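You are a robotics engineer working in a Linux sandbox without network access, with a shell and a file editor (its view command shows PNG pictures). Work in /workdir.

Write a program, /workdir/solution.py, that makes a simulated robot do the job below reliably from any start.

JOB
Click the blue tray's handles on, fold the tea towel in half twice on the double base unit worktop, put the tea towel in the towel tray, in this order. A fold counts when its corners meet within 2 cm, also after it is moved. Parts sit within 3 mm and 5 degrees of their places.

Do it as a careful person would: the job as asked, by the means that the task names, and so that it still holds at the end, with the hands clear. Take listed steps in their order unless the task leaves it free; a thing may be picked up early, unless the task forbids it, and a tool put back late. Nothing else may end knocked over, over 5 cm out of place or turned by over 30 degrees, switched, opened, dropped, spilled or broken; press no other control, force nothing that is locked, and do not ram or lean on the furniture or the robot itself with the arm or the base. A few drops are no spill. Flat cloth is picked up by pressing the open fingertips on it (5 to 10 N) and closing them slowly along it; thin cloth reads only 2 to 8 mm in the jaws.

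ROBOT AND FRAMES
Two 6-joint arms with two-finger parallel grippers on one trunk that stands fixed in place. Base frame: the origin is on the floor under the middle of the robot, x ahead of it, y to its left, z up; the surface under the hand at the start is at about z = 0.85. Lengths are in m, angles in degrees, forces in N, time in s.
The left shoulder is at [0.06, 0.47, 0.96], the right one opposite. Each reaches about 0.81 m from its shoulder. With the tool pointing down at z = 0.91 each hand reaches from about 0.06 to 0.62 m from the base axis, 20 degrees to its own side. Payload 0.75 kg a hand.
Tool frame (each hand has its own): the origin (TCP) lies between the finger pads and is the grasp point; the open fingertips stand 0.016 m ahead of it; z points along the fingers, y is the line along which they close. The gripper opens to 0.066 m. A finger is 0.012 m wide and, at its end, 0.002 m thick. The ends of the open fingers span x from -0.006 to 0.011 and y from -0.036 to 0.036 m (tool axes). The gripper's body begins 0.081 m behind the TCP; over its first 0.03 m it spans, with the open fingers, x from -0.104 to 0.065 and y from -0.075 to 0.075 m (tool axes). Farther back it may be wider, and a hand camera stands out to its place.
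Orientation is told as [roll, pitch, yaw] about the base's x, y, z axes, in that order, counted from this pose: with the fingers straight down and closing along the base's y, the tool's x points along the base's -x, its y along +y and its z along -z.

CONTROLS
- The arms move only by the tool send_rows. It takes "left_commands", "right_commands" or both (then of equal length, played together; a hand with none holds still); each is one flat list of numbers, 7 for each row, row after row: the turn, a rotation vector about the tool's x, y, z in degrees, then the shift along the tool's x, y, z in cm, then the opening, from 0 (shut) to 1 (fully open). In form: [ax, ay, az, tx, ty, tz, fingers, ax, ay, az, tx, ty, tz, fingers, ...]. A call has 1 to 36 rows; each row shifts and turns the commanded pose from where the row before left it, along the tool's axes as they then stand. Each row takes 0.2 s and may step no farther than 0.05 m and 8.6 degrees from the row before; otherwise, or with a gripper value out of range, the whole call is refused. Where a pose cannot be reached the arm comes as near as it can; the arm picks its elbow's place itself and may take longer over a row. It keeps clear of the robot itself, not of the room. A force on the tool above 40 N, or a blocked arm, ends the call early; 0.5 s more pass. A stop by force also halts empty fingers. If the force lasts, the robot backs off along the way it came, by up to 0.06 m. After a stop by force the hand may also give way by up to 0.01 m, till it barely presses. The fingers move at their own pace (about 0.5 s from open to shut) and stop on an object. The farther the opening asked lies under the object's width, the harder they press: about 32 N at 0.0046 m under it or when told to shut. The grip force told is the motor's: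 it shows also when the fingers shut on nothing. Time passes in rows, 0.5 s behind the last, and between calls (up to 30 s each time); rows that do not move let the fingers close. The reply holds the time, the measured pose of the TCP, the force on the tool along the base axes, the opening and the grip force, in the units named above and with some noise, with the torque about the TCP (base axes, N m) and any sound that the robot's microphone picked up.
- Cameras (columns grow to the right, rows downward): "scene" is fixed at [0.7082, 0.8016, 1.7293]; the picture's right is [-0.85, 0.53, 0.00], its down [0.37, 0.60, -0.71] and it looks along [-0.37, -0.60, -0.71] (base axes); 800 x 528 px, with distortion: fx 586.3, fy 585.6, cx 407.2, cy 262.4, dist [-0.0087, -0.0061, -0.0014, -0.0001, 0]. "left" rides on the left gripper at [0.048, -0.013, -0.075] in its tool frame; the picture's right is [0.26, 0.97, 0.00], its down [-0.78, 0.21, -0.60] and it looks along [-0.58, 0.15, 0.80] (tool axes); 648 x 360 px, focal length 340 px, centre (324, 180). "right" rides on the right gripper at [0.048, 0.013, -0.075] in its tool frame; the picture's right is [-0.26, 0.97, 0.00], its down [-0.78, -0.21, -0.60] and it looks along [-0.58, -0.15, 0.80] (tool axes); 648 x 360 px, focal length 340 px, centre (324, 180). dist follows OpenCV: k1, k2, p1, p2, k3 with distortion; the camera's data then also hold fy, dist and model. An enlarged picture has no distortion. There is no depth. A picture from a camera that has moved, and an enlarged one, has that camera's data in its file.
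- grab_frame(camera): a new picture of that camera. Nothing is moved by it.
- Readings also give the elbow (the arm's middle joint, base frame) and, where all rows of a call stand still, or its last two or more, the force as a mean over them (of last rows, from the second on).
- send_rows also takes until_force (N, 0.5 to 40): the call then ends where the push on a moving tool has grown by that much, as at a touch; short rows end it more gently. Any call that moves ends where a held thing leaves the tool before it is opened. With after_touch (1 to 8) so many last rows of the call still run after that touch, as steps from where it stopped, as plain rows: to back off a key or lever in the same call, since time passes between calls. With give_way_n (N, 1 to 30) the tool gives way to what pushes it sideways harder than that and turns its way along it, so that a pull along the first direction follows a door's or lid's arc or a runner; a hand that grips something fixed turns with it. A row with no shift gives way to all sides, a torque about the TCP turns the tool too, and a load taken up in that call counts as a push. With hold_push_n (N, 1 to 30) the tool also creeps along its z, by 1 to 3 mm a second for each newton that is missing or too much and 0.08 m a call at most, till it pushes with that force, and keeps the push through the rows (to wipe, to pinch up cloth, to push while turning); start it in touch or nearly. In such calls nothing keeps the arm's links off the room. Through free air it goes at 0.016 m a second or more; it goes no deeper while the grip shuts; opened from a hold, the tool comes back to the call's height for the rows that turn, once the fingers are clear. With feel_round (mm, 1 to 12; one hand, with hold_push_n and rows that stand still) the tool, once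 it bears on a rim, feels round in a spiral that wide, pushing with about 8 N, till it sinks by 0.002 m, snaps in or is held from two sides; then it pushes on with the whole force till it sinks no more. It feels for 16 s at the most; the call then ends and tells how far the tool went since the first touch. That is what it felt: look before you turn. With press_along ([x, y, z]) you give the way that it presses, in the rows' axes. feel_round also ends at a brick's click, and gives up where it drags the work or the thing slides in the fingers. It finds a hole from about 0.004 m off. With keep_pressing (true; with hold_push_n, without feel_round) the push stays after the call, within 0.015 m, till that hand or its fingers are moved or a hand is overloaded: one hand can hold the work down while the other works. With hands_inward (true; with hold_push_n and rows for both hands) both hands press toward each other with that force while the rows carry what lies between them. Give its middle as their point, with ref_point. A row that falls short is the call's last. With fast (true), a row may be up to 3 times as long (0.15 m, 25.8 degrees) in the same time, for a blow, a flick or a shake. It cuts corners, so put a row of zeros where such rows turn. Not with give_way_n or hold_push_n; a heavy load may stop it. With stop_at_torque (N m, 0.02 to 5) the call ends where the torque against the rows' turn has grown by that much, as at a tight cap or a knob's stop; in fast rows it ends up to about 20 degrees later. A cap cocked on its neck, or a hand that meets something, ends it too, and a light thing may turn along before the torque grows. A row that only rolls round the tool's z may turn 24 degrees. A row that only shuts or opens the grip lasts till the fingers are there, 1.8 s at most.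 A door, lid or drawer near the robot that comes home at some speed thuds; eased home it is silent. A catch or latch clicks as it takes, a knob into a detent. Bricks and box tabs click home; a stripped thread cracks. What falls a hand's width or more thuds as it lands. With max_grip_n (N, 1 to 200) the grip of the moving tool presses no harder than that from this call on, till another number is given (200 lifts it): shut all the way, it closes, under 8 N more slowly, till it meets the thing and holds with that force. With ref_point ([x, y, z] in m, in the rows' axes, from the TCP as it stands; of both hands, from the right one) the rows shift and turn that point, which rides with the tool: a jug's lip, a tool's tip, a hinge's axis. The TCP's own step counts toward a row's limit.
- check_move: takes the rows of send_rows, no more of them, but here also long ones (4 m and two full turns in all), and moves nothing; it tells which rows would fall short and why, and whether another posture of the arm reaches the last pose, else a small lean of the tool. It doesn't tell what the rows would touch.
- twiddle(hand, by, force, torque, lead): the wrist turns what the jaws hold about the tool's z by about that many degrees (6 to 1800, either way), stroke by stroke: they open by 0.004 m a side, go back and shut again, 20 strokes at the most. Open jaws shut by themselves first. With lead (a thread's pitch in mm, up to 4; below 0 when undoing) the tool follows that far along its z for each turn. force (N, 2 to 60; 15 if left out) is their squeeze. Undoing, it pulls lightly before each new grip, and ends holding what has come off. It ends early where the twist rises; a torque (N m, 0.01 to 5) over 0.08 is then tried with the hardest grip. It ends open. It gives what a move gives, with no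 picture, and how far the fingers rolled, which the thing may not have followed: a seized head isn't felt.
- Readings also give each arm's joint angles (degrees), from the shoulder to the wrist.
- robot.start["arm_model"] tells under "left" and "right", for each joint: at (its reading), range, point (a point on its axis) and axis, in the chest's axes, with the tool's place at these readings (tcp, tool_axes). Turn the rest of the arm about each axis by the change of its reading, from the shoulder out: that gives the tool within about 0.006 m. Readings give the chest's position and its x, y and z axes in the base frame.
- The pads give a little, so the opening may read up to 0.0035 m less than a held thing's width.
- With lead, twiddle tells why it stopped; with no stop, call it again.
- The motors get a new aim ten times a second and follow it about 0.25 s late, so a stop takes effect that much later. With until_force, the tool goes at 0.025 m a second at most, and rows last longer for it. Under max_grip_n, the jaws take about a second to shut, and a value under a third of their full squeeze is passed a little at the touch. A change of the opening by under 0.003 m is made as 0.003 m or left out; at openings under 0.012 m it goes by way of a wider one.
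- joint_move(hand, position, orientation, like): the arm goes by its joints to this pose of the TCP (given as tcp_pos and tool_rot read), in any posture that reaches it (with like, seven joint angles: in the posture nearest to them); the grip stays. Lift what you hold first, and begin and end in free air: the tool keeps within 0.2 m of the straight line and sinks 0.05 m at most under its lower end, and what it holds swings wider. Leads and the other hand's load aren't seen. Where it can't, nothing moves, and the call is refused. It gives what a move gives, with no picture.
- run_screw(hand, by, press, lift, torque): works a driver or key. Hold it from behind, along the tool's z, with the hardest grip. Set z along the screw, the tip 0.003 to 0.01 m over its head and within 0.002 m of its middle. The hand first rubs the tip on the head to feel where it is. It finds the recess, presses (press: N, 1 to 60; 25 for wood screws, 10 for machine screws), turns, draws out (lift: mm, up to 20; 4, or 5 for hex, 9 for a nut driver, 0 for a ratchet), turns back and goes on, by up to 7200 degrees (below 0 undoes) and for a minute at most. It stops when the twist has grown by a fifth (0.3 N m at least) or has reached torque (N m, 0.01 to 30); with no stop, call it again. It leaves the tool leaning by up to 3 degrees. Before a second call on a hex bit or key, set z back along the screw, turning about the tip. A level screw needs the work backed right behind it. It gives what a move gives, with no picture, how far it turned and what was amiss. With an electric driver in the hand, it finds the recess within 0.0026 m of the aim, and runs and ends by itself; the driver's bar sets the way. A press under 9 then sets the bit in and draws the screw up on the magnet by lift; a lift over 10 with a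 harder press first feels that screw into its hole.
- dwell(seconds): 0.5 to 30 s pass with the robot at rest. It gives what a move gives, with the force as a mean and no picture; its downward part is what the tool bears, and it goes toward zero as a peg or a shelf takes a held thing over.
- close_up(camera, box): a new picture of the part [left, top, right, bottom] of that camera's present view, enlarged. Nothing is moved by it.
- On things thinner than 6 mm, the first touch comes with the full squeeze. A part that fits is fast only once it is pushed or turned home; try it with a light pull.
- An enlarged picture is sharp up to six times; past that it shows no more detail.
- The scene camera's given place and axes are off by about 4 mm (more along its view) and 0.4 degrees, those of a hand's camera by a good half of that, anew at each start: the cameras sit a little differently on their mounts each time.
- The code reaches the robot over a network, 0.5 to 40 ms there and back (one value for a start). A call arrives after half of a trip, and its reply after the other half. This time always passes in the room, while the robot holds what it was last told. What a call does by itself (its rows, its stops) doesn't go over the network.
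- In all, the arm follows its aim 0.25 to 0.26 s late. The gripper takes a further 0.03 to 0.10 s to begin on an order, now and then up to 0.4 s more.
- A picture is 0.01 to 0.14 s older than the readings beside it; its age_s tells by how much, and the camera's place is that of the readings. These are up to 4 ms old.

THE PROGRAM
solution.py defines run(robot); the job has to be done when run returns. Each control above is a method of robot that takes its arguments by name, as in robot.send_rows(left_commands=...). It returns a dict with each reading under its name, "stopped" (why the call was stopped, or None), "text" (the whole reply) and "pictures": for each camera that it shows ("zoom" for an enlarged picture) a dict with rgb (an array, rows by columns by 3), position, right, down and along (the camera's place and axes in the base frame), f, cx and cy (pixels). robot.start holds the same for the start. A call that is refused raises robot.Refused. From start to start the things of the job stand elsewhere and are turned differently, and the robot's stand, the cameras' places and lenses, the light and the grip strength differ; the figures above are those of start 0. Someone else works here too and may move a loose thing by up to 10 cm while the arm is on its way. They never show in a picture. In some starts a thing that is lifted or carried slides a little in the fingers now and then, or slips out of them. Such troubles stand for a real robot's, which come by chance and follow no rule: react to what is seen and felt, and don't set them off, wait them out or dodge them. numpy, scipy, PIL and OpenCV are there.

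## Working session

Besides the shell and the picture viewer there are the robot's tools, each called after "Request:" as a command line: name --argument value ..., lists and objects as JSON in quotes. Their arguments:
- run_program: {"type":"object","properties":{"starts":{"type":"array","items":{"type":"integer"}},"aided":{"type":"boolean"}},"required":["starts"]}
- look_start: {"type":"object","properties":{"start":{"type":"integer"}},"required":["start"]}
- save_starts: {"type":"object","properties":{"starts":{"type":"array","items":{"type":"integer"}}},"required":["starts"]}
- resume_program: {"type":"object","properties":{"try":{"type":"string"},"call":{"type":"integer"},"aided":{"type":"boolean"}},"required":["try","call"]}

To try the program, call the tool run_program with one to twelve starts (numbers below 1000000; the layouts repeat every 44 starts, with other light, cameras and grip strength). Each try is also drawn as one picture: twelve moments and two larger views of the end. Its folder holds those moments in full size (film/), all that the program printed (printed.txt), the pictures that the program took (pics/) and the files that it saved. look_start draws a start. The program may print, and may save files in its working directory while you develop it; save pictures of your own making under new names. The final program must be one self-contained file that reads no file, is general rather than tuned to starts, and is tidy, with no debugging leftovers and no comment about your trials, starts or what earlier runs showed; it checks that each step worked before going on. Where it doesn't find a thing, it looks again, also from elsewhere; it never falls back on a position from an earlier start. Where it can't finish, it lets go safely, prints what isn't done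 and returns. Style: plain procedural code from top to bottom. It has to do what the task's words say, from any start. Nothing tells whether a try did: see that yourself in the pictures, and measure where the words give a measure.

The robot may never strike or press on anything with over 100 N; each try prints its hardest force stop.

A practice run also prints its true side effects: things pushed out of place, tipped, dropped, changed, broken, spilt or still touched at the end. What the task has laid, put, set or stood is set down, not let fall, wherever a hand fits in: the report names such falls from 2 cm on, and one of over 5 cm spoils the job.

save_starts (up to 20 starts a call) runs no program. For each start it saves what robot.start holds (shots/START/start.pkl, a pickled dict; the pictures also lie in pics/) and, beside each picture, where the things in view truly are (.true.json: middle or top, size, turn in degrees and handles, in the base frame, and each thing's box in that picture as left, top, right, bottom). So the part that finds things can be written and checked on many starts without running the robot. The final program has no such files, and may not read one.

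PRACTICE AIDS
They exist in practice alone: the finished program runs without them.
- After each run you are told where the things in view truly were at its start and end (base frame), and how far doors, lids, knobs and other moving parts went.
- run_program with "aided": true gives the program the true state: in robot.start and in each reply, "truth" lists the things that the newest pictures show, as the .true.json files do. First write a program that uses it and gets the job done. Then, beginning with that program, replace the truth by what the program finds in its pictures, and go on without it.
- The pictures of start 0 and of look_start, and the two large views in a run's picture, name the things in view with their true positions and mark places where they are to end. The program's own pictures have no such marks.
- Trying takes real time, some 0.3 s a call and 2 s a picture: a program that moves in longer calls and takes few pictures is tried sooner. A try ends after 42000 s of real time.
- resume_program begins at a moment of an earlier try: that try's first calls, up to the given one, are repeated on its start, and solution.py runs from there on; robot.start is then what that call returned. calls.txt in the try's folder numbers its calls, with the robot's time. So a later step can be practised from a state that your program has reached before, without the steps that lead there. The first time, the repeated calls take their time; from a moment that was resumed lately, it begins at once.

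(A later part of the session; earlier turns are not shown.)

Request:
run_program --starts '[14,51,107,171,179,245,296,333,381,428,456,513]' --aided true

```text
start 14: the program ran to its end; ended at 274 s after 209 calls; force stops 0; side effects: none; picture: runs/024_start14/film.png
truly, at the start (base frame, m): towel tray middle [0.42, -0.204, 0.876], turned 93.0 degrees; tray handle middle [0.432, -0.259, 0.877], turned 89.0 degrees; tray handle middle [0.428, -0.169, 0.877], turned 97.0 degrees; tea towel middle [0.45, 0.138, 0.851], its own corners [[0.278, 0.323, 0.855], [0.303, -0.04, 0.854], [0.603, -0.036, 0.852], [0.579, 0.327, 0.851]], 100% lying open; double base unit worktop top [0.598, 0.285, 0.85], turned -90.0 degrees; cloth tray top [0.42, -0.204, 0.854], turned 93.0 degrees; kettle switch middle [0.6, -0.269, 0.888], turned to 0.0 degrees (shut 0.0, open 14.0); kettle lid middle [0.709, -0.254, 1.065], turned to -0.0 degrees (shut 0.0, open 82.0)
truly, at the end (base frame, m): towel tray middle [0.419, -0.203, 0.876], turned 93.0 degrees; tray handle middle [0.426, -0.331, 0.913], turned 93.0 degrees; tray handle middle [0.413, -0.075, 0.913], turned 92.0 degrees; tea towel middle [0.429, -0.197, 0.859], its own corners [[0.32, -0.144, 0.855], [0.333, -0.155, 0.863], [0.328, -0.141, 0.866], [0.328, -0.152, 0.855]], 28% lying open; double base unit worktop top [0.598, 0.285, 0.85], turned -90.0 degrees; cloth tray top [0.419, -0.203, 0.854], turned 93.0 degrees; steel mixing bowl middle [0.43, 0.49, 0.912], turned -90.0 degrees; mug middle [0.59, -0.44, 0.897], turned -120.0 degrees
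truly, parts that move: kettle switch turns from 0 (shut) to 14 (open) degrees: 0 at the start, 0 to 0 on the way, 0 at the end; kettle lid turns from 0 (shut) to 82 (open) degrees: -0 at the start, -0 to -0 on the way, -0 at the end; right double base unit door turns from 0 (shut) to 108 (open) degrees: 0 at the start, 0 to 0 on the way, 0 at the end; food waste caddy lid turns from 0 (shut) to 108 (open) degrees: -0 at the start, -0 to -0 on the way, -0 at the end; food waste caddy handle turns from -94 (shut) to 94 (open) degrees: -94 at the start, -94 to -94 on the way, -94 at the end; left double base unit door turns from 0 (shut) to 108 (open) degrees: 0 at the start, 0 to 0 on the way, 0 at the end

start 51: the program ran to its end; ended at 260 s after 195 calls; force stops 0; side effects: none; picture: runs/024_start51/film.png
truly, at the start (base frame, m): towel tray middle [0.45, -0.37, 0.876], turned -90.0 degrees; tray handle middle [0.44, -0.315, 0.877], turned -94.0 degrees; tray handle middle [0.44, -0.405, 0.877], turned -86.0 degrees; tea towel middle [0.487, 0.007, 0.851], its own corners [[0.314, 0.191, 0.855], [0.341, -0.171, 0.854], [0.641, -0.166, 0.852], [0.615, 0.197, 0.851]], 100% lying open; double base unit worktop top [0.648, 0.135, 0.85], turned -90.0 degrees; cloth tray top [0.45, -0.37, 0.854], turned -90.0 degrees; steel mixing bowl middle [0.48, 0.34, 0.912], turned -90.0 degrees
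truly, at the end (base frame, m): towel tray middle [0.446, -0.371, 0.876], turned -89.0 degrees; tray handle middle [0.444, -0.243, 0.913], turned -90.0 degrees; tray handle middle [0.448, -0.499, 0.913], turned -89.0 degrees; tea towel middle [0.449, -0.366, 0.859], its own corners [[0.344, -0.309, 0.855], [0.352, -0.309, 0.861], [0.349, -0.299, 0.863], [0.354, -0.322, 0.855]], 29% lying open; double base unit worktop top [0.648, 0.135, 0.85], turned -90.0 degrees; cloth tray top [0.446, -0.371, 0.854], turned -89.0 degrees; steel mixing bowl middle [0.48, 0.34, 0.912], turned -90.0 degrees
truly, parts that move: kettle switch turns from 0 (shut) to 14 (open) degrees: 0 at the start, 0 to 0 on the way, 0 at the end; food waste caddy lid turns from 0 (shut) to 108 (open) degrees: -0 at the start, -0 to -0 on the way, -0 at the end; right double base unit door turns from 0 (shut) to 108 (open) degrees: 0 at the start, 0 to 0 on the way, 0 at the end; kettle lid turns from 0 (shut) to 82 (open) degrees: -0 at the start, -0 to -0 on the way, -0 at the end; food waste caddy handle turns from -94 (shut) to 94 (open) degrees: -94 at the start, -94 to -94 on the way, -94 at the end; left double base unit door turns from 0 (shut) to 108 (open) degrees: 0 at the start, 0 to 0 on the way, 0 at the end

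start 107: the program ran to its end; ended at 279 s after 213 calls; force stops 0; side effects: none; picture: runs/024_start107/film.png
truly, at the start (base frame, m): towel tray middle [0.451, -0.293, 0.876], turned -89.0 degrees; tray handle middle [0.44, -0.238, 0.877], turned -93.0 degrees; tray handle middle [0.442, -0.328, 0.877], turned -85.0 degrees; tea towel middle [0.523, 0.084, 0.851], its own corners [[0.352, 0.269, 0.855], [0.376, -0.093, 0.854], [0.676, -0.09, 0.852], [0.653, 0.273, 0.851]], 100% lying open; double base unit worktop top [0.648, 0.235, 0.85], turned -90.0 degrees; cloth tray top [0.451, -0.293, 0.854], turned -89.0 degrees; kettle switch middle [0.65, -0.319, 0.888], turned to 0.0 degrees (shut 0.0, open 14.0); mug middle [0.64, -0.49, 0.897], turned -120.0 degrees; kettle lid middle [0.759, -0.304, 1.065], turned to -0.0 degrees (shut 0.0, open 82.0)
truly, at the end (base frame, m): towel tray middle [0.45, -0.293, 0.876], turned -89.0 degrees; tray handle middle [0.448, -0.165, 0.913], turned -89.0 degrees; tray handle middle [0.452, -0.421, 0.913], turned -89.0 degrees; tea towel middle [0.456, -0.306, 0.859], its own corners [[0.362, -0.237, 0.855], [0.361, -0.243, 0.859], [0.36, -0.231, 0.858], [0.37, -0.249, 0.855]], 29% lying open; double base unit worktop top [0.648, 0.235, 0.85], turned -90.0 degrees; cloth tray top [0.45, -0.293, 0.854], turned -89.0 degrees; steel mixing bowl middle [0.48, 0.44, 0.912], turned -90.0 degrees
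truly, parts that move: kettle switch turns from 0 (shut) to 14 (open) degrees: 0 at the start, 0 to 0 on the way, 0 at the end; kettle lid turns from 0 (shut) to 82 (open) degrees: -0 at the start, -0 to -0 on the way, -0 at the end; food waste caddy lid turns from 0 (shut) to 108 (open) degrees: -0 at the start, -0 to -0 on the way, -0 at the end; food waste caddy handle turns from -94 (shut) to 94 (open) degrees: -94 at the start, -94 to -94 on the way, -94 at the end; right double base unit door turns from 0 (shut) to 108 (open) degrees: 0 at the start, 0 to 0 on the way, 0 at the end; top drawer slides from 0 (shut) to 565 (open) mm: 0 at the start, 0 to 0 on the way, 0 at the end; left double base unit door turns from 0 (shut) to 108 (open) degrees: 0 at the start, 0 to 0 on the way, 0 at the end

start 171: the program ran to its end; ended at 253 s after 187 calls; force stops 0; side effects: none; picture: runs/024_start171/film.png
truly, at the start (base frame, m): towel tray middle [0.422, -0.287, 0.876], turned 171.0 degrees; tray handle middle [0.478, -0.286, 0.877], turned 167.0 degrees; tray handle middle [0.389, -0.272, 0.877], turned 175.0 degrees; tea towel middle [0.45, 0.038, 0.851], its own corners [[0.278, 0.223, 0.855], [0.303, -0.14, 0.854], [0.603, -0.136, 0.852], [0.579, 0.227, 0.851]], 100% lying open; double base unit worktop top [0.598, 0.185, 0.85], turned -90.0 degrees; cloth tray top [0.422, -0.287, 0.854], turned 171.0 degrees; steel mixing bowl middle [0.43, 0.39, 0.912], turned -90.0 degrees
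truly, at the end (base frame, m): towel tray middle [0.417, -0.29, 0.876], turned 171.0 degrees; tray handle middle [0.543, -0.31, 0.913], turned 171.0 degrees; tray handle middle [0.291, -0.269, 0.913], turned 170.0 degrees; tea towel middle [0.415, -0.292, 0.859], its own corners [[0.336, -0.202, 0.855], [0.341, -0.216, 0.865], [0.344, -0.202, 0.867], [0.354, -0.223, 0.855]], 28% lying open; double base unit worktop top [0.598, 0.185, 0.85], turned -90.0 degrees; cloth tray top [0.417, -0.29, 0.854], turned 171.0 degrees; steel mixing bowl middle [0.43, 0.39, 0.912], turned -90.0 degrees; mug middle [0.59, -0.54, 0.897], turned -120.0 degrees
truly, parts that move: kettle switch turns from 0 (shut) to 14 (open) degrees: 0 at the start, 0 to 0 on the way, 0 at the end; food waste caddy lid turns from 0 (shut) to 108 (open) degrees: -0 at the start, -0 to -0 on the way, -0 at the end; right double base unit door turns from 0 (shut) to 108 (open) degrees: 0 at the start, 0 to 0 on the way, 0 at the end; kettle lid turns from 0 (shut) to 82 (open) degrees: -0 at the start, -0 to -0 on the way, -0 at the end; food waste caddy handle turns from -94 (shut) to 94 (open) degrees: -94 at the start, -94 to -94 on the way, -94 at the end; left double base unit door turns from 0 (shut) to 108 (open) degrees: 0 at the start, 0 to 0 on the way, 0 at the end

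start 179: the program ran to its end; ended at 285 s after 215 calls; force stops 0; side effects: none; picture: runs/024_start179/film.png
truly, at the start (base frame, m): towel tray middle [0.404, -0.266, 0.876], turned -91.0 degrees; tray handle middle [0.395, -0.211, 0.877], turned -95.0 degrees; tray handle middle [0.393, -0.301, 0.877], turned -87.0 degrees; tea towel middle [0.469, 0.101, 0.851], its own corners [[0.287, 0.276, 0.855], [0.333, -0.085, 0.854], [0.632, -0.064, 0.852], [0.587, 0.297, 0.851]], 100% lying open; double base unit worktop top [0.598, 0.235, 0.85], turned -90.0 degrees; cloth tray top [0.404, -0.266, 0.854], turned -91.0 degrees; kettle switch middle [0.6, -0.319, 0.888], turned to 0.0 degrees (shut 0.0, open 14.0); kettle lid middle [0.709, -0.304, 1.065], turned to -0.0 degrees (shut 0.0, open 82.0); mug middle [0.59, -0.49, 0.897], turned -120.0 degrees; electric kettle middle [0.699, -0.33, 0.964], turned -110.0 degrees
truly, at the end (base frame, m): towel tray middle [0.404, -0.265, 0.876], turned -91.0 degrees; tray handle middle [0.406, -0.137, 0.913], turned -91.0 degrees; tray handle middle [0.402, -0.393, 0.913], turned -91.0 degrees; tea towel middle [0.418, -0.275, 0.863], its own corners [[0.32, -0.208, 0.855], [0.324, -0.211, 0.857], [0.318, -0.197, 0.856], [0.329, -0.246, 0.855]], 29% lying open; double base unit worktop top [0.598, 0.235, 0.85], turned -90.0 degrees; cloth tray top [0.404, -0.265, 0.854], turned -91.0 degrees; steel mixing bowl middle [0.43, 0.44, 0.912], turned -90.0 degrees; mug middle [0.59, -0.49, 0.897], turned -120.0 degrees
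truly, parts that move: kettle switch turns from 0 (shut) to 14 (open) degrees: 0 at the start, 0 to 0 on the way, 0 at the end; kettle lid turns from 0 (shut) to 82 (open) degrees: -0 at the start, -0 to -0 on the way, -0 at the end; food waste caddy lid turns from 0 (shut) to 108 (open) degrees: -0 at the start, -0 to -0 on the way, -0 at the end; right double base unit door turns from 0 (shut) to 108 (open) degrees: 0 at the start, 0 to 0 on the way, 0 at the end; food waste caddy handle turns from -94 (shut) to 94 (open) degrees: -94 at the start, -94 to -94 on the way, -94 at the end; left double base unit door turns from 0 (shut) to 108 (open) degrees: 0 at the start, 0 to 0 on the way, 0 at the end; top drawer slides from 0 (shut) to 565 (open) mm: 0 at the start, 0 to 0 on the way, 0 at the end

start 245: the program ran to its end; ended at 256 s after 177 calls; force stops 0; side effects: none; picture: runs/024_start245/film.png
truly, at the start (base frame, m): towel tray middle [0.397, -0.262, 0.876], turned -179.0 degrees; tray handle middle [0.452, -0.251, 0.877], turned 177.0 degrees; tray handle middle [0.362, -0.252, 0.877], turned -175.0 degrees; tea towel middle [0.45, 0.088, 0.851], its own corners [[0.278, 0.273, 0.855], [0.303, -0.09, 0.854], [0.603, -0.086, 0.852], [0.579, 0.277, 0.851]], 100% lying open; double base unit worktop top [0.598, 0.235, 0.85], turned -90.0 degrees; cloth tray top [0.397, -0.262, 0.854], turned -179.0 degrees; kettle switch middle [0.6, -0.319, 0.888], turned to 0.0 degrees (shut 0.0, open 14.0); kettle lid middle [0.709, -0.303, 1.065], turned to -0.0 degrees (shut 0.0, open 82.0); mug middle [0.59, -0.49, 0.897], turned -120.0 degrees; electric kettle middle [0.699, -0.33, 0.964], turned -110.0 degrees; kettle base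 middle [0.71, -0.3, 0.861], turned -110.0 degrees
truly, at the end (base frame, m): towel tray middle [0.395, -0.266, 0.876], turned -179.0 degrees; tray handle middle [0.523, -0.263, 0.913], turned -178.0 degrees; tea towel middle [0.413, -0.28, 0.863], its own corners [[0.315, -0.215, 0.855], [0.317, -0.211, 0.857], [0.311, -0.197, 0.858], [0.339, -0.25, 0.855]], 28% lying open; double base unit worktop top [0.598, 0.235, 0.85], turned -90.0 degrees; cloth tray top [0.395, -0.266, 0.854], turned -179.0 degrees; steel mixing bowl middle [0.43, 0.44, 0.912], turned -90.0 degrees; mug middle [0.59, -0.49, 0.897], turned -120.0 degrees
truly, parts that move: kettle switch turns from 0 (shut) to 14 (open) degrees: 0 at the start, 0 to 0 on the way, 0 at the end; kettle lid turns from 0 (shut) to 82 (open) degrees: -0 at the start, -0 to -0 on the way, -0 at the end; food waste caddy lid turns from 0 (shut) to 108 (open) degrees: -0 at the start, -0 to -0 on the way, -0 at the end; food waste caddy handle turns from -94 (shut) to 94 (open) degrees: -94 at the start, -94 to -94 on the way, -94 at the end; right double base unit door turns from 0 (shut) to 108 (open) degrees: 0 at the start, 0 to 0 on the way, 0 at the end; left double base unit door turns from 0 (shut) to 108 (open) degrees: 0 at the start, 0 to 0 on the way, 0 at the end; top drawer slides from 0 (shut) to 565 (open) mm: 0 at the start, 0 to 0 on the way, 0 at the end

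start 296: the program ran to its end; ended at 262 s after 206 calls; force stops 0; side effects: none; picture: runs/024_start296/film.png
truly, at the start (base frame, m): towel tray middle [0.472, -0.364, 0.876], turned -89.0 degrees; tray handle middle [0.461, -0.309, 0.877], turned -93.0 degrees; tray handle middle [0.462, -0.399, 0.877], turned -85.0 degrees; tea towel middle [0.52, -0.016, 0.851], its own corners [[0.352, 0.172, 0.855], [0.369, -0.191, 0.854], [0.67, -0.192, 0.852], [0.653, 0.171, 0.851]], 100% lying open; double base unit worktop top [0.648, 0.135, 0.85], turned -90.0 degrees; cloth tray top [0.472, -0.364, 0.854], turned -89.0 degrees; steel mixing bowl middle [0.48, 0.34, 0.912], turned -90.0 degrees; kettle switch middle [0.65, -0.419, 0.888], turned to 0.0 degrees (shut 0.0, open 14.0)
truly, at the end (base frame, m): towel tray middle [0.471, -0.363, 0.876], turned -89.0 degrees; tray handle middle [0.468, -0.235, 0.913], turned -89.0 degrees; tray handle middle [0.474, -0.491, 0.913], turned -89.0 degrees; tea towel middle [0.475, -0.359, 0.859], its own corners [[0.372, -0.301, 0.855], [0.381, -0.312, 0.86], [0.374, -0.297, 0.859], [0.382, -0.3, 0.855]], 29% lying open; double base unit worktop top [0.648, 0.135, 0.85], turned -90.0 degrees; cloth tray top [0.471, -0.363, 0.854], turned -89.0 degrees; steel mixing bowl middle [0.48, 0.34, 0.912], turned -90.0 degrees
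truly, parts that move: kettle switch turns from 0 (shut) to 14 (open) degrees: 0 at the start, 0 to 0 on the way, 0 at the end; food waste caddy lid turns from 0 (shut) to 108 (open) degrees: -0 at the start, -0 to -0 on the way, -0 at the end; right double base unit door turns from 0 (shut) to 108 (open) degrees: 0 at the start, 0 to 0 on the way, 0 at the end; kettle lid turns from 0 (shut) to 82 (open) degrees: -0 at the start, -0 to -0 on the way, -0 at the end; food waste caddy handle turns from -94 (shut) to 94 (open) degrees: -94 at the start, -94 to -94 on the way, -94 at the end; left double base unit door turns from 0 (shut) to 108 (open) degrees: 0 at the start, 0 to 0 on the way, 0 at the end

start 333: the program ran to its end; ended at 254 s after 178 calls; force stops 0; side effects: none; picture: runs/024_start333/film.png
truly, at the start (base frame, m): towel tray middle [0.397, -0.262, 0.876], turned -179.0 degrees; tray handle middle [0.452, -0.251, 0.877], turned 177.0 degrees; tray handle middle [0.362, -0.253, 0.877], turned -175.0 degrees; tea towel middle [0.45, 0.088, 0.851], its own corners [[0.278, 0.273, 0.855], [0.303, -0.09, 0.854], [0.603, -0.086, 0.852], [0.579, 0.277, 0.851]], 100% lying open; double base unit worktop top [0.598, 0.235, 0.85], turned -90.0 degrees; cloth tray top [0.397, -0.262, 0.854], turned -179.0 degrees; kettle switch middle [0.6, -0.319, 0.888], turned to 0.0 degrees (shut 0.0, open 14.0); mug middle [0.59, -0.49, 0.897], turned -120.0 degrees; kettle lid middle [0.709, -0.304, 1.065], turned to -0.0 degrees (shut 0.0, open 82.0); electric kettle middle [0.699, -0.33, 0.964], turned -110.0 degrees; kettle base middle [0.71, -0.3, 0.861], turned -110.0 degrees; tumbler middle [0.62, -0.65, 0.896], turned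 -90.0 degrees
truly, at the end (base frame, m): towel tray middle [0.397, -0.263, 0.876], turned -179.0 degrees; tray handle middle [0.525, -0.26, 0.913], turned -179.0 degrees; tray handle middle [0.282, -0.543, 0.858], turned -18.0 degrees; tea towel middle [0.406, -0.27, 0.861], its own corners [[0.304, -0.207, 0.855], [0.316, -0.214, 0.861], [0.311, -0.202, 0.862], [0.316, -0.206, 0.855]], 27% lying open; double base unit worktop top [0.598, 0.235, 0.85], turned -90.0 degrees; cloth tray top [0.397, -0.263, 0.854], turned -179.0 degrees; steel mixing bowl middle [0.43, 0.44, 0.912], turned -90.0 degrees; mug middle [0.59, -0.49, 0.897], turned -120.0 degrees
truly, parts that move: kettle switch turns from 0 (shut) to 14 (open) degrees: 0 at the start, 0 to 0 on the way, 0 at the end; kettle lid turns from 0 (shut) to 82 (open) degrees: -0 at the start, -0 to -0 on the way, -0 at the end; food waste caddy lid turns from 0 (shut) to 108 (open) degrees: -0 at the start, -0 to -0 on the way, -0 at the end; food waste caddy handle turns from -94 (shut) to 94 (open) degrees: -94 at the start, -94 to -94 on the way, -94 at the end; right double base unit door turns from 0 (shut) to 108 (open) degrees: 0 at the start, 0 to 0 on the way, 0 at the end; left double base unit door turns from 0 (shut) to 108 (open) degrees: 0 at the start, 0 to 0 on the way, 0 at the end; top drawer slides from 0 (shut) to 565 (open) mm: 0 at the start, 0 to 0 on the way, 0 at the end

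start 381: the program ran to its end; ended at 250 s after 180 calls; force stops 0; side effects: none; picture: runs/024_start381/film.png
truly, at the start (base frame, m): towel tray middle [0.378, -0.387, 0.876], turned -92.0 degrees; tray handle middle [0.37, -0.332, 0.877], turned -96.0 degrees; tray handle middle [0.367, -0.422, 0.877], turned -88.0 degrees; tea towel middle [0.443, 0.002, 0.851], its own corners [[0.273, 0.189, 0.855], [0.294, -0.174, 0.854], [0.595, -0.173, 0.852], [0.574, 0.19, 0.851]], 100% lying open; double base unit worktop top [0.598, 0.135, 0.85], turned -90.0 degrees; cloth tray top [0.378, -0.387, 0.854], turned -92.0 degrees; steel mixing bowl middle [0.43, 0.34, 0.912], turned -90.0 degrees; food waste caddy lid middle [0.729, 0.33, 1.045], turned to -0.0 degrees (shut 0.0, open 108.0); kettle switch middle [0.6, -0.419, 0.888], turned to 0.0 degrees (shut 0.0, open 14.0); food waste caddy middle [0.73, 0.33, 0.944], turned -90.0 degrees; kettle lid middle [0.709, -0.403, 1.065], turned to -0.0 degrees (shut 0.0, open 82.0); mug middle [0.59, -0.59, 0.897], turned -120.0 degrees; electric kettle middle [0.699, -0.43, 0.964], turned -110.0 degrees
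truly, at the end (base frame, m): towel tray middle [0.375, -0.387, 0.876], turned -92.0 degrees; tray handle middle [0.379, -0.259, 0.913], turned -92.0 degrees; tea towel middle [0.384, -0.383, 0.863], its own corners [[0.282, -0.329, 0.855], [0.287, -0.33, 0.861], [0.281, -0.319, 0.862], [0.294, -0.331, 0.855]], 29% lying open; double base unit worktop top [0.598, 0.135, 0.85], turned -90.0 degrees; steel mixing bowl middle [0.43, 0.34, 0.912], turned -90.0 degrees; mug middle [0.59, -0.59, 0.897], turned -120.0 degrees; kettle switch middle [0.6, -0.419, 0.888], turned to 0.0 degrees (shut 0.0, open 14.0)
truly, parts that move: food waste caddy lid turns from 0 (shut) to 108 (open) degrees: -0 at the start, -0 to -0 on the way, -0 at the end; kettle switch turns from 0 (shut) to 14 (open) degrees: 0 at the start, 0 to 0 on the way, 0 at the end; kettle lid turns from 0 (shut) to 82 (open) degrees: -0 at the start, -0 to -0 on the way, -0 at the end; right double base unit door turns from 0 (shut) to 108 (open) degrees: 0 at the start, 0 to 0 on the way, 0 at the end; food waste caddy handle turns from -94 (shut) to 94 (open) degrees: -94 at the start, -94 to -94 on the way, -94 at the end; top drawer slides from 0 (shut) to 565 (open) mm: 0 at the start, 0 to 0 on the way, 0 at the end; second drawer slides from 0 (shut) to 565 (open) mm: 0 at the start, 0 to 0 on the way, 0 at the end; left double base unit door turns from 0 (shut) to 108 (open) degrees: 0 at the start, 0 to 0 on the way, 0 at the end

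start 428: the program ran to its end; ended at 294 s after 206 calls; force stops 0; side effects: none; picture: runs/024_start428/film.png
truly, at the start (base frame, m): towel tray middle [0.471, -0.364, 0.876], turned -89.0 degrees; tray handle middle [0.46, -0.309, 0.877], turned -93.0 degrees; tray handle middle [0.462, -0.399, 0.877], turned -85.0 degrees; tea towel middle [0.52, -0.016, 0.851], its own corners [[0.352, 0.172, 0.855], [0.369, -0.191, 0.854], [0.67, -0.193, 0.852], [0.653, 0.17, 0.851]], 100% lying open; double base unit worktop top [0.648, 0.135, 0.85], turned -90.0 degrees; cloth tray top [0.471, -0.364, 0.854], turned -89.0 degrees; kettle switch middle [0.65, -0.419, 0.888], turned to 0.0 degrees (shut 0.0, open 14.0); steel mixing bowl middle [0.48, 0.34, 0.912], turned -90.0 degrees; kettle lid middle [0.759, -0.404, 1.065], turned to -0.0 degrees (shut 0.0, open 82.0)
truly, at the end (base frame, m): towel tray middle [0.472, -0.366, 0.876], turned -90.0 degrees; tray handle middle [0.471, -0.238, 0.913], turned -90.0 degrees; tray handle middle [0.473, -0.494, 0.913], turned -90.0 degrees; tea towel middle [0.482, -0.362, 0.859], its own corners [[0.376, -0.311, 0.855], [0.384, -0.309, 0.86], [0.377, -0.299, 0.862], [0.388, -0.314, 0.855]], 29% lying open; double base unit worktop top [0.648, 0.135, 0.85], turned -90.0 degrees; cloth tray top [0.472, -0.366, 0.854], turned -90.0 degrees; steel mixing bowl middle [0.48, 0.34, 0.912], turned -90.0 degrees
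truly, parts that move: kettle switch turns from 0 (shut) to 14 (open) degrees: 0 at the start, 0 to 0 on the way, 0 at the end; kettle lid turns from 0 (shut) to 82 (open) degrees: -0 at the start, -0 to -0 on the way, -0 at the end; food waste caddy lid turns from 0 (shut) to 108 (open) degrees: -0 at the start, -0 to -0 on the way, -0 at the end; right double base unit door turns from 0 (shut) to 108 (open) degrees: 0 at the start, 0 to 0 on the way, 0 at the end; food waste caddy handle turns from -94 (shut) to 94 (open) degrees: -94 at the start, -94 to -94 on the way, -94 at the end; left double base unit door turns from 0 (shut) to 108 (open) degrees: 0 at the start, 0 to 0 on the way, 0 at the end

start 456: the program ran to its end; ended at 252 s after 202 calls; force stops 0; side effects: none; picture: runs/024_start456/film.png
truly, at the start (base frame, m): towel tray middle [0.389, -0.316, 0.876], turned 98.0 degrees; tray handle middle [0.407, -0.37, 0.877], turned 94.0 degrees; tray handle middle [0.394, -0.28, 0.877], turned 102.0 degrees; tea towel middle [0.431, 0.144, 0.851], its own corners [[0.268, 0.337, 0.855], [0.275, -0.026, 0.854], [0.576, -0.036, 0.852], [0.569, 0.327, 0.851]], 100% lying open; double base unit worktop top [0.598, 0.285, 0.85], turned -90.0 degrees; cloth tray top [0.389, -0.316, 0.854], turned 98.0 degrees; mug middle [0.59, -0.44, 0.897], turned -120.0 degrees; kettle switch middle [0.6, -0.269, 0.888], turned to 0.0 degrees (shut 0.0, open 14.0); kettle lid middle [0.709, -0.253, 1.065], turned to -0.0 degrees (shut 0.0, open 82.0); electric kettle middle [0.699, -0.28, 0.964], turned -110.0 degrees; tumbler middle [0.62, -0.6, 0.896], turned -90.0 degrees
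truly, at the end (base frame, m): towel tray middle [0.385, -0.316, 0.876], turned 97.0 degrees; tray handle middle [0.401, -0.442, 0.915], turned 98.0 degrees; tray handle middle [0.368, -0.189, 0.913], turned 96.0 degrees; tea towel middle [0.387, -0.3, 0.859], its own corners [[0.276, -0.261, 0.855], [0.289, -0.256, 0.864], [0.286, -0.244, 0.865], [0.303, -0.276, 0.855]], 29% lying open; double base unit worktop top [0.598, 0.285, 0.85], turned -90.0 degrees; cloth tray top [0.385, -0.316, 0.854], turned 97.0 degrees; steel mixing bowl middle [0.43, 0.49, 0.912], turned -90.0 degrees; mug middle [0.59, -0.44, 0.897], turned -120.0 degrees
truly, parts that move: kettle switch turns from 0 (shut) to 14 (open) degrees: 0 at the start, 0 to 0 on the way, 0 at the end; kettle lid turns from 0 (shut) to 82 (open) degrees: -0 at the start, -0 to -0 on the way, -0 at the end; right double base unit door turns from 0 (shut) to 108 (open) degrees: 0 at the start, 0 to 0 on the way, 0 at the end; food waste caddy lid turns from 0 (shut) to 108 (open) degrees: -0 at the start, -0 to -0 on the way, -0 at the end; food waste caddy handle turns from -94 (shut) to 94 (open) degrees: -94 at the start, -94 to -94 on the way, -94 at the end; left double base unit door turns from 0 (shut) to 108 (open) degrees: 0 at the start, 0 to 0 on the way, 0 at the end; top drawer slides from 0 (shut) to 565 (open) mm: 0 at the start, 0 to 0 on the way, 0 at the end

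start 513: the program ran to its end; ended at 261 s after 191 calls; force stops 0; side effects: none; picture: runs/024_start513/film.png
truly, at the start (base frame, m): towel tray middle [0.378, -0.387, 0.876], turned -92.0 degrees; tray handle middle [0.37, -0.332, 0.877], turned -96.0 degrees; tray handle middle [0.367, -0.422, 0.877], turned -88.0 degrees; tea towel middle [0.443, 0.002, 0.851], its own corners [[0.273, 0.189, 0.855], [0.294, -0.174, 0.854], [0.595, -0.173, 0.852], [0.574, 0.19, 0.851]], 100% lying open; double base unit worktop top [0.598, 0.135, 0.85], turned -90.0 degrees; cloth tray top [0.378, -0.387, 0.854], turned -92.0 degrees; steel mixing bowl middle [0.43, 0.34, 0.912], turned -90.0 degrees; food waste caddy lid middle [0.729, 0.33, 1.045], turned to -0.0 degrees (shut 0.0, open 108.0); food waste caddy middle [0.73, 0.33, 0.944], turned -90.0 degrees; kettle switch middle [0.6, -0.419, 0.888], turned to 0.0 degrees (shut 0.0, open 14.0); kettle lid middle [0.709, -0.403, 1.065], turned to -0.0 degrees (shut 0.0, open 82.0); mug middle [0.59, -0.59, 0.897], turned -120.0 degrees
truly, at the end (base frame, m): towel tray middle [0.378, -0.387, 0.876], turned -92.0 degrees; tray handle middle [0.383, -0.259, 0.913], turned -92.0 degrees; tray handle middle [0.374, -0.515, 0.913], turned -92.0 degrees; tea towel middle [0.388, -0.381, 0.858], its own corners [[0.29, -0.321, 0.855], [0.291, -0.329, 0.861], [0.292, -0.312, 0.866], [0.31, -0.326, 0.855]], 29% lying open; double base unit worktop top [0.598, 0.135, 0.85], turned -90.0 degrees; cloth tray top [0.378, -0.387, 0.854], turned -92.0 degrees; steel mixing bowl middle [0.43, 0.34, 0.912], turned -90.0 degrees; kettle switch middle [0.6, -0.419, 0.888], turned to 0.0 degrees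 (shut 0.0, open 14.0); mug middle [0.59, -0.59, 0.897], turned -120.0 degrees
truly, parts that move: food waste caddy lid turns from 0 (shut) to 108 (open) degrees: -0 at the start, -0 to -0 on the way, -0 at the end; kettle switch turns from 0 (shut) to 14 (open) degrees: 0 at the start, 0 to 0 on the way, 0 at the end; kettle lid turns from 0 (shut) to 82 (open) degrees: -0 at the start, -0 to -0 on the way, -0 at the end; food waste caddy handle turns from -94 (shut) to 94 (open) degrees: -94 at the start, -94 to -94 on the way, -94 at the end; right double base unit door turns from 0 (shut) to 108 (open) degrees: 0 at the start, 0 to 0 on the way, 0 at the end; left double base unit door turns from 0 (shut) to 108 (open) degrees: 0 at the start, 0 to 0 on the way, 0 at the end
```

```bash
cd /workdir; for s in 14 51 107 171 179 245 296 333 381 428 456 513; do echo "== $s $(grep -h ' P ' runs/024_start$s/log.txt | cut -c7-)"; grep -h "RES1\|RES2\|BROUGHT\|HELD3\|END\|STOP\|SOUND" runs/024_start$s/log.txt | sed 's/tip-low.*//; s/vs truth.*over/over/; s/aimed.*//; s/, /,/g' | cut -d' ' -f2- | cut -c1-130; done
```

```text
== 14 {'over3': 0.024, 'glide': 0, 'apart': 0.002}
   SOUND heard: snap
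   SOUND heard: snap
RES1 left miss [13,4,2] 
RES1 right miss [-13,8,2] 
RES2 max 20 [[7,-6,-5],[-4,7,4],[-4,-7,8],[1,6,-7]] miss [-8,0,12] 
BROUGHT 0.96 [1,3] 0 max 25 [[-9,0,-9],[7,-2,8],[-4,8,11],[6,-5,-9]] over [35,20,30,21]
HELD3 max 18 [[-4,-1,2],[5,-2,-4],[-2,7,7],[2,-4,-7]] [[7,3,-26],[9,-1,-16],[-2,-2,-28],[11,3,-16]]
END max 19 [[-7,4,-5],[6,-7,3],[1,7,6],[1,-4,-5]] [61,95,10] 0.28
== 51 {'over3': 0.024, 'glide': 0.5, 'apart': 0.002}
   SOUND heard: snap
   SOUND heard: snap
RES1 left miss [16,5,4] 
RES1 right miss [-11,6,3] 
RES2 max 24 [[4,-3,-4],[-2,1,3],[-1,-10,4],[-2,13,-4]] miss [-2,-10,8] 
BROUGHT 1.0 [-4,-6] 1 max 26 [[-4,-1,-7],[1,1,6],[-8,8,5],[11,-8,-3]] over [28,23,32,13]
HELD3 max 29 [[-3,-2,2],[0,1,1],[-5,8,10],[7,-6,-13]] [[5,0,-27],[4,-2,-24],[-5,-3,-33],[13,1,-10]]
END max 25 [[-6,1,-3],[2,1,3],[-1,11,5],[4,-12,-3]] [63,97,9] 0.29
== 107 {'over3': 0.03, 'glide': 1, 'apart': 0.002}
   SOUND heard: snap
   SOUND heard: snap
RES1 left miss [14,4,12] 
RES1 right miss [-12,6,4] 
RES2 max 26 [[0,-3,-3],[3,2,3],[4,-11,4],[-6,12,-3]] miss [6,-9,6] 
BROUGHT 1.0 [-2,2] -1 max 27 [[-1,2,-6],[-2,-3,4],[-11,6,3],[14,-4,-2]] over [27,28,37,12]
HELD3 max 30 [[0,2,-2],[-1,-4,3],[-7,5,11],[8,-4,-13]] [[2,2,-22],[7,0,-28],[-3,0,-36],[10,2,-10]]
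END max 21 [[-1,3,-2],[-2,-3,2],[-3,9,1],[7,-9,-2]] [65,88,7] 0.29
== 171 {'over3': 0.03, 'glide': 0, 'apart': 0.002}
   SOUND heard: snap
   SOUND heard: snap
RES1 left miss [9,7,1] 
RES1 right miss [-14,9,4] 
RES2 max 15 [[4,-4,-4],[-1,8,2],[0,-7,5],[-4,4,-4]] miss [0,1,8] 
BROUGHT 0.97 [-3,-8] 2 max 18 [[-4,0,-6],[3,-5,7],[-7,5,3],[8,-1,-4]] over [33,26,36,21]
HELD3 max 37 [[9,-1,-13],[-6,-5,7],[-11,6,17],[9,0,-13]] [[5,0,-3],[6,-1,-28],[-6,-2,-38],[4,0,-3]]
END max 28 [[-8,9,-5],[-3,-5,5],[0,9,7],[10,-12,-5]] [86,-67,10] 0.28
== 179 {'over3': 0.024, 'glide': 0.5, 'apart': 0}
   SOUND heard: snap
   SOUND heard: snap
RES1 left miss [11,-4,4] 
RES1 right miss [-15,9,2] 
RES2 max 24 [[0,1,-2],[-1,2,2],[4,-14,1],[-2,9,-2]] miss [2,-11,4] 
BROUGHT 1.0 [1,0] 1 max 25 [[2,0,-3],[2,-1,4],[-12,7,2],[9,-5,-2]] over [17,17,31,10]
HELD3 max 43 [[4,-1,4],[5,-2,5],[-5,6,16],[-3,-4,-26]] [[9,2,-13],[10,1,-13],[1,2,-27],[14,26,6]]
END max 50 [[-3,7,-1],[1,4,1],[-5,18,0],[6,-30,-1]] [50,84,6] 0.29
== 245 {'over3': 0.024, 'glide': 1, 'apart': 0}
   SOUND heard: thud,thud,thud,thud
   SOUND heard: snap
RES1 left miss [4,8,2] 
RES1 right miss [-15,9,2] 
RES2 max 28 [[1,4,-3],[1,1,2],[5,-14,3],[-8,9,-3]] miss [7,-13,6] 
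BROUGHT 0.99 [1,1] 2 max 27 [[2,-4,-4],[0,-2,3],[-14,5,4],[12,1,-2]] over [12,14,28,2]
HELD3 max 41 [[4,-5,0],[2,-2,5],[-6,6,18],[1,1,-22]] [[10,3,-8],[6,1,-13],[-3,0,-27],[7,19,8]]
END max 60 [[-6,3,-1],[-4,7,1],[-10,21,2],[19,-32,-1]] [-76,51,6] 0.28
== 296 {'over3': 0.03, 'glide': 0, 'apart': 0}
   SOUND heard: snap
   SOUND heard: snap
RES1 left miss [6,9,2] 
RES1 right miss [-15,10,2] 
RES2 max 17 [[4,-4,-4],[0,10,2],[2,-7,5],[-5,2,-4]] miss [2,3,8] 
BROUGHT 0.98 [-2,0] 1 max 18 [[-5,0,-6],[6,-6,6],[-8,4,4],[7,2,-6]] over [33,22,36,21]
HELD3 max 22 [[4,-1,-7],[2,-6,3],[-10,3,10],[4,4,-6]] [[4,3,-13],[8,-1,-23],[-2,4,-34],[0,3,-13]]
END max 17 [[-5,2,-2],[4,-10,3],[-3,6,2],[5,3,-2]] [66,93,7] 0.29
== 333 {'over3': 0.03, 'glide': 0.5, 'apart': 0}
   SOUND heard: thud
   SOUND heard: snap
RES1 left miss [3,11,1] 
RES1 right miss [-8,13,5] 
RES2 max 16 [[7,-1,-4],[-2,4,2],[2,-7,5],[-6,3,-4]] miss [0,-2,8] 
BROUGHT 0.97 [-5,-3] 2 max 19 [[-3,-4,-9],[3,-1,6],[-9,4,5],[9,2,-4]] over [32,27,38,21]
BROUGHT 0.98 [-3,1] -1 max 19 [[-2,-5,-8],[3,-2,6],[-8,4,6],[8,2,-3]] over [30,25,36,20]
HELD3 max 24 [[4,-5,-8],[0,-2,1],[-6,4,12],[3,2,-5]] [[8,3,-11],[4,1,-20],[-4,-1,-32],[1,2,-13]]
END max 15 [[-8,0,-3],[4,-7,3],[-1,5,4],[4,1,-3]] [-83,61,8] 0.27
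== 381 {'over3': 0.024, 'glide': 1, 'apart': 0.002}
   SOUND heard: snap
RES1 left miss [5,9,1] 
RES1 right miss [-13,9,1] 
RES2 max 21 [[4,1,-3],[1,2,3],[3,-11,3],[-7,7,-3]] miss [4,-9,6] 
BROUGHT 0.99 [-3,1] 0 max 21 [[0,-3,-5],[1,-2,3],[-10,4,3],[10,0,-2]] over [22,21,32,12]
HELD3 max 25 [[-1,-5,-1],[0,-2,1],[-7,4,11],[7,2,-10]] [[9,3,-21],[6,1,-21],[-1,0,-32],[4,2,-8]]
END max 19 [[-4,-2,-3],[1,-3,3],[-5,8,4],[8,-4,-3]] [57,93,8] 0.29
== 428 {'over3': 0.024, 'glide': 0, 'apart': 0.002}
   SOUND heard: snap
   SOUND heard: snap
RES1 left miss [7,9,1] 
RES1 right miss [-11,10,1] 
RES2 max 21 [[5,1,-3],[-2,2,2],[1,-10,4],[-6,9,-3]] miss [0,-9,6] 
BROUGHT 0.98 [-2,-1] 2 max 21 [[-2,-4,-7],[2,0,3],[-10,5,4],[9,-1,-2]] over [20,17,28,9]
HELD3 max 26 [[-2,-4,0],[1,1,0],[-7,5,10],[7,-1,-11]] [[9,2,-21],[4,0,-18],[-1,0,-30],[7,2,-6]]
END max 20 [[-5,-3,-3],[3,-1,2],[-4,9,4],[7,-6,-3]] [63,93,8] 0.29
== 456 {'over3': 0.03, 'glide': 0.5, 'apart': 0.002}
   SOUND heard: snap
RES1 left miss [8,7,2] 
RES1 right miss [-13,8,1] 
RES2 max 22 [[9,0,-4],[-5,3,3],[-4,-11,4],[0,9,-4]] miss [-9,-8,8] 
BROUGHT 0.98 [-1,1] 1 max 26 [[-2,-8,-9],[2,2,8],[-8,11,6],[8,-6,-4]] over [32,28,38,22]
HELD3 max 49 [[-1,-9,-14],[-2,1,12],[-7,12,22],[11,-5,-20]] [[18,13,-12],[6,-2,-31],[-7,-4,-41],[16,8,1]]
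END max 38 [[-13,-2,-5],[0,3,4],[-3,15,5],[14,-17,-5]] [61,91,10] 0.29
== 513 {'over3': 0.03, 'glide': 1, 'apart': 0.002}
   SOUND heard: snap
   SOUND heard: snap
RES1 left miss [1,6,1] 
RES1 right miss [-19,8,1] 
RES2 max 19 [[2,1,-2],[1,9,3],[4,-11,3],[-7,2,-2]] miss [5,-2,5] 
BROUGHT 0.97 [-2,-4] 2 max 21 [[1,-2,-6],[3,-7,5],[-12,5,3],[8,4,-4]] over [26,24,39,19]
HELD3 max 34 [[7,0,-12],[-4,-9,5],[-10,6,17],[6,4,-11]] [[3,0,-5],[10,-2,-26],[-7,-5,-37],[-1,0,-6]]
END max 25 [[-6,1,-4],[-5,-7,2],[-4,10,7],[14,-4,-4]] [61,88,9] 0.29
```

```bash
cd /workdir && for s in 245 333 381 456 14; do echo "== $s"; sed -n '/TRAY/,/SLID/p' runs/024_start$s/log.txt | sed 's/, /,/g' | grep -v "  handle\|SLID" | cut -c1-190; done
```

```text
== 245
45.3 TRAY 0.7 [402,-265,850] 1.3 [365,-254,854] [([0.397,-0.262,0.876],-179.0,0),([0.452,-0.251,0.877],177.0,0),([0.362,-0.252,0.877],-175.0,0)]
50.0 HANDLE 0.99 vs scene [-1,1,-3] yaw -0.2
54.0    gripped r err [-2,0,-1] F [1,1,4] w 0.0187 
54.7 HELD 0.81 [4,0,19] vs expected [0,0,-2] [0.2 0.1 0.4]
56.5 TONGUE 0.24 [12,-1,0] [ 0.1  0.1 -0.1] held 0.83 [0,0,0]
60.7 TRAY 0.7 [402,-265,850] 1.3 [455,-252,854] [([0.397,-0.262,0.876],-179.0,0),([0.452,-0.251,0.877],177.0,0),([0.215,-0.5,1.119],100.0,0)]
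65.0    SOUND heard: thud,thud,thud,thud
65.0 HANDLE 0.99 vs scene [-1,0,-4] yaw -0.1
69.1    gripped r err [0,-1,0] F [1,0,6] w 0.0190 
69.9 HELD 0.83 [3,0,20] vs expected [0,0,-3] [-0.2 -0.5  0.5]
71.6 TONGUE 0.48 [-3,1,-1] [ 0.2  0.1 -0. ] held 0.84 [0,0,0]
73.4 TONGUE 0.12 [-1,-1,0] [-0.  -0.  -0.2] held 0.23 [0,0,0]
76.0    seat 0.001 6 -> [-0.8 -1.1  1.8] [5.0,3.0,9.0] 
76.9    seat 0 10 -> [-0.9 -1.1  1.7] [-0.0,0.0,10.0] 
77.8    seat 0 18 -> [-0.8 -1.2  1.4] [4.0,2.0,17.0] 
79.0    SOUND heard: snap
79.0    seat 0 28 -> [-1.  -1.   0.3] [3.0,4.0,21.0] heard: snap
80.7 PULL [-2,-2,6] [0.0,1.0,-6.0] [(26,0),(63,0),(-796,101)] -> [(33,1),(69,1),(-796,101)]
87.7 TRAY 0.69 [401,-268,850] 1.4 None [([0.395,-0.266,0.876],-179.0,0),([0.523,-0.263,0.913],-178.0,0),([0.074,-0.166,0.054],159.0,101)]
== 333
45.3 TRAY 0.82 [403,-252,850] 1.1 [367,-244,854] [([0.397,-0.262,0.876],-179.0,0),([0.452,-0.251,0.877],177.0,0),([0.362,-0.253,0.877],-175.0,0)]
50.0 HANDLE 1.0 vs scene [1,3,-2] yaw 0.5
54.1    gripped r err [1,-2,-1] F [1,1,6] w 0.0186 
54.8 HELD 0.72 [2,0,20] vs expected [0,0,-2] [-0.4 -0.2  0.1]
56.7 TONGUE 0.3 [-1,2,0] [ 0.2  0.2 -0.2] held 0.71 [0,0,0]
60.5 TRAY 0.82 [403,-252,850] 1.1 [457,-242,854] [([0.397,-0.262,0.876],-179.0,0),([0.452,-0.251,0.877],177.0,0),([0.212,-0.505,1.118],100.0,1)]
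64.8    SOUND heard: thud
64.8 HANDLE 1.0 vs scene [0,3,-1] yaw 0.5
69.0    gripped r err [-1,0,1] F [-1,-1,4] w 0.0190 
69.7 HELD 0.72 [4,0,23] vs expected [0,0,-1] [ 0.1 -0.5  0.4]
71.3 TONGUE 0.5 [0,2,0] [0.3 0.4 0.2] held 0.75 [0,0,0]
73.0 TONGUE 0.17 [0,0,0] [-0.   0.  -0.2] held 0.19 [0,0,0]
75.7    seat 0.001 6 -> [-0.9 -0.2  1.4] [3.0,1.0,11.0] 
76.6    seat 0 10 -> [-0.4  0.1  1.3] [4.0,1.0,14.0] 
77.5    seat 0 18 -> [-0.8 -0.2  1.1] [-3.0,0.0,16.0] 
78.7    SOUND heard: snap
78.7    seat 0 28 -> [-0.2 -0.5 -0.4] [7.0,2.0,27.0] heard: snap
80.4 PULL [-2,-1,5] [-3.0,-2.0,-5.0] [(28,0),(67,0),(8,102)] -> [(32,1),(68,1),(8,102)]
87.5 TRAY 0.7 [403,-253,850] 1.3 None [([0.397,-0.263,0.876],-179.0,0),([0.525,-0.26,0.913],-179.0,0),([0.282,-0.543,0.858],-18.0,102)]
== 381
43.7 TRAY 0.96 [373,-390,850] 88.4 [365,-335,854] [([0.378,-0.387,0.876],-92.0,0),([0.37,-0.332,0.877],-96.0,0),([0.367,-0.422,0.877],-88.0,0)]
47.3 HANDLE 0.98 vs scene [0,-1,0] yaw 0.1
51.3    gripped r err [0,0,0] F [0,0,5] w 0.0192 
52.2 HELD 0.74 [3,0,22] vs expected [-1,0,-1] [-0.1  0.1  0.3]
53.9 TONGUE 0.43 [0,-2,0] [-0.1  0.  -0.4] held 0.68 [0,0,0]
55.5 TONGUE 0.17 [0,1,0] [-0.  0.  0.] held 0.45 [0,0,-1]
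57.7    seat 0.005 2 -> [0.2 0.6 3.6] [2.0,1.0,2.0] 
58.4    seat 0.002 2 -> [0.2 0.4 2.5] [0.0,0.0,6.0] 
60.1 PULL [-2,-1,6] [0.0,-0.0,-3.0] [(26,0),(65,0),(27,0)] -> [(26,0),(71,1),(27,0)]
62.0    seat 0.001 6 -> [0.2 0.2 2.5] [0.0,0.0,11.0] 
62.8    seat 0 10 -> [ 0.1 -0.   2.3] [-2.0,-0.0,15.0] 
63.7    SOUND heard: snap
63.7    seat 0 18 -> [0.1 0.4 1.1] [2.0,2.0,19.0] heard: snap
64.6    seat 0 28 -> [0.1 0.4 1. ] [0.0,1.0,25.0] 
66.3 PULL [-2,-1,5] [-1.0,1.0,-6.0] [(26,0),(64,0),(27,0)] -> [(31,1),(68,1),(32,1)]
72.5 TRAY 0.82 [372,-390,850] 88.3 None [([0.377,-0.387,0.876],-92.0,0),([0.382,-0.259,0.913],-92.0,0),([0.366,-0.421,0.877],-88.0,0)]
== 456
44.8 TRAY 0.69 [399,-294,850] 97.6 [415,-349,854] [([0.389,-0.316,0.876],98.0,0),([0.407,-0.37,0.877],94.0,0),([0.394,-0.28,0.877],102.0,0)]
48.3 HANDLE 0.95 vs scene [1,-11,-4] yaw -1.2
52.4    gripped r err [0,0,-1] F [0,0,6] w 0.0189 
53.2 HELD 0.75 [5,0,18] vs expected [1,0,-4] [-0.  -0.5 -0.2]
54.9 TONGUE 0.4 [-11,4,1] [ 0.2 -0.2 -0.1] held 0.69 [0,0,0]
56.6 TONGUE 0.24 [-1,-1,0] [-0.   0.  -0.3] held 0.3 [0,0,0]
58.8    seat 0.005 2 -> [0.  1.2 5.1] [1.0,-0.0,2.0] 
59.6    seat 0.002 2 -> [-0.4  1.1  1.6] [1.0,0.0,2.0] 
61.5 PULL [-2,0,9] [-0.0,1.0,-3.0] [(26,0),(66,1),(27,0)] -> [(26,0),(74,2),(27,0)]
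63.4    seat 0.001 6 -> [-0.3  0.5  5. ] [-0.0,0.0,14.0] 
64.1    seat 0 10 -> [-0.5  1.3  2.5] [-3.0,-1.0,15.0] 
65.1    seat 0 18 -> [-0.6  1.2  2.3] [-2.0,-1.0,22.0] 
66.0    seat 0 28 -> [-0.3  1.8 -1.3] [-1.0,-1.0,24.0] 
67.8 PULL [-2,0,8] [0.0,1.0,-4.0] [(26,0),(65,3),(27,0)] -> [(26,0),(72,3),(27,0)]
73.6 TRAY 0.59 [398,-295,850] 97.2 [401,-261,854] [([0.388,-0.317,0.876],97.0,0),([0.404,-0.444,0.915],97.0,0),([0.393,-0.281,0.877],101.0,0)]
77.3 HANDLE 0.99 vs scene [1,-8,-5] yaw -0.4
81.4    gripped r err [2,0,0] F [0,0,5] w 0.0189 
82.2 HELD 0.75 [7,0,19] vs expected [1,0,-4] [ 0.4 -0.3  0.1]
84.0 TONGUE 0.39 [-9,3,0] [-0.1 -0.5 -0.8] held 0.72 [0,0,0]
85.5 TONGUE 0.16 [1,0,0] [0. 0. 0.] held 0.4 [0,0,0]
87.7    seat 0.005 2 -> [0.1 0.8 3.9] [-0.0,0.0,3.0] 
88.5    seat 0.002 2 -> [-0.1  1.5  1.2] [1.0,0.0,2.0] 
90.3 PULL [-2,0,7] [-0.0,-1.0,-3.0] [(26,0),(65,0),(66,1)] -> [(26,0),(65,0),(73,1)]
92.3    seat 0.001 6 -> [-0.2  3.2 -0.1] [-0.0,-0.0,6.0] 
93.0    seat 0 10 -> [-0.2  3.1 -0.2] [-1.0,-0.0,11.0] 
94.0    seat 0 18 -> [-0.2  3.1 -0.4] [-2.0,-2.0,17.0] 
94.9    SOUND heard: snap
94.9    seat 0 28 -> [ 0.1  3.  -1.4] [2.0,2.0,26.0] heard: snap
96.7 PULL [-2,-1,5] [0.0,0.0,-7.0] [(26,0),(65,0),(64,0)] -> [(31,1),(70,1),(69,1)]
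103.3 TRAY 0.59 [395,-293,850] 97.5 None [([0.385,-0.316,0.876],97.0,0),([0.401,-0.442,0.915],98.0,0),([0.368,-0.189,0.913],96.0,0)]
== 14
45.1 TRAY 0.68 [426,-200,850] 92.8 [431,-164,854] [([0.42,-0.204,0.876],93.0,0),([0.432,-0.259,0.877],89.0,0),([0.428,-0.169,0.877],97.0,0)]
49.3 HANDLE 0.99 vs scene [0,-1,0] yaw 0.2
53.4    gripped r err [1,0,-1] F [1,2,6] w 0.0191 
54.1 HELD 0.72 [5,0,21] vs expected [0,0,-1] [-0.3 -0.1  0. ]
55.9 TONGUE 0.41 [0,4,0] [ 0.1 -0.  -0.2] held 0.74 [0,0,0]
57.8 TONGUE 0.24 [0,0,0] [-0.   0.   0.1] held 0.39 [0,0,0]
60.0    seat 0.005 2 -> [-0.5  0.2  5.9] [1.0,1.0,1.0] 
60.7    seat 0.002 2 -> [-0.4 -0.   4.8] [1.0,1.0,2.0] 
62.5 PULL [-1,-1,10] [-0.0,-1.0,-3.0] [(26,0),(27,0),(69,1)] -> [(26,0),(27,0),(78,1)]
64.8    seat 0.001 6 -> [-0.1  1.6  1. ] [1.0,1.0,8.0] 
65.7    seat 0 10 -> [-0.   1.6  1.1] [-0.0,-2.0,8.0] 
66.6    seat 0 18 -> [-0.1  1.5  1. ] [3.0,2.0,16.0] 
67.7    seat 0 28 -> [-0.3  1.6  1. ] [-1.0,-3.0,20.0] 
68.4    SOUND heard: snap
69.5 PULL [-1,-1,8] [-1.0,-2.0,-5.0] [(28,0),(29,0),(65,1)] -> [(36,0),(37,0),(73,1)]
76.7 TRAY 0.6 [426,-200,850] 93.2 [436,-253,854] [([0.419,-0.204,0.876],93.0,0),([0.432,-0.258,0.877],89.0,0),([0.413,-0.076,0.913],92.0,0)]
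80.6 HANDLE 0.99 vs scene [0,-2,0] yaw 0.5
84.7    gripped r err [0,-1,0] F [-1,0,4] w 0.0191 
85.4 HELD 0.73 [4,0,22] vs expected [0,0,-1] [-0.4 -0.1  0.1]
87.0 TONGUE 0.48 [-1,3,0] [ 0.4 -0.2  0.3] held 0.71 [0,0,0]
88.7 TONGUE 0.2 [0,0,0] [ 0.  -0.  -0.2] held 0.21 [0,0,0]
90.9    seat 0.005 2 -> [-0.3  0.6  2.7] [-1.0,0.0,2.0] 
91.6    seat 0.002 2 -> [-0.2  0.2  2.1] [1.0,-0.0,8.0] 
93.4 PULL [-1,0,6] [0.0,-1.0,-2.0] [(26,0),(65,0),(63,0)] -> [(26,0),(71,1),(63,0)]
95.3    seat 0.001 6 -> [ 0.  -0.   2.2] [-1.0,0.0,11.0] 
96.0    seat 0 10 -> [ 0.2 -0.2  2.1] [2.0,0.0,17.0] 
97.0    seat 0 18 -> [ 0.2 -0.3  2.1] [-0.0,-0.0,21.0] 
97.9    SOUND heard: snap
97.9    seat 0 28 -> [-0.3 -0.   1.1] [1.0,-0.0,28.0] heard: snap
99.6 PULL [-3,0,4] [0.0,0.0,-6.0] [(26,0),(63,0),(63,0)] -> [(29,1),(68,1),(66,1)]
105.6 TRAY 0.6 [426,-199,850] 93.3 None [([0.419,-0.203,0.876],93.0,0),([0.426,-0.331,0.913],93.0,0),([0.413,-0.075,0.913],92.0,0)]
```

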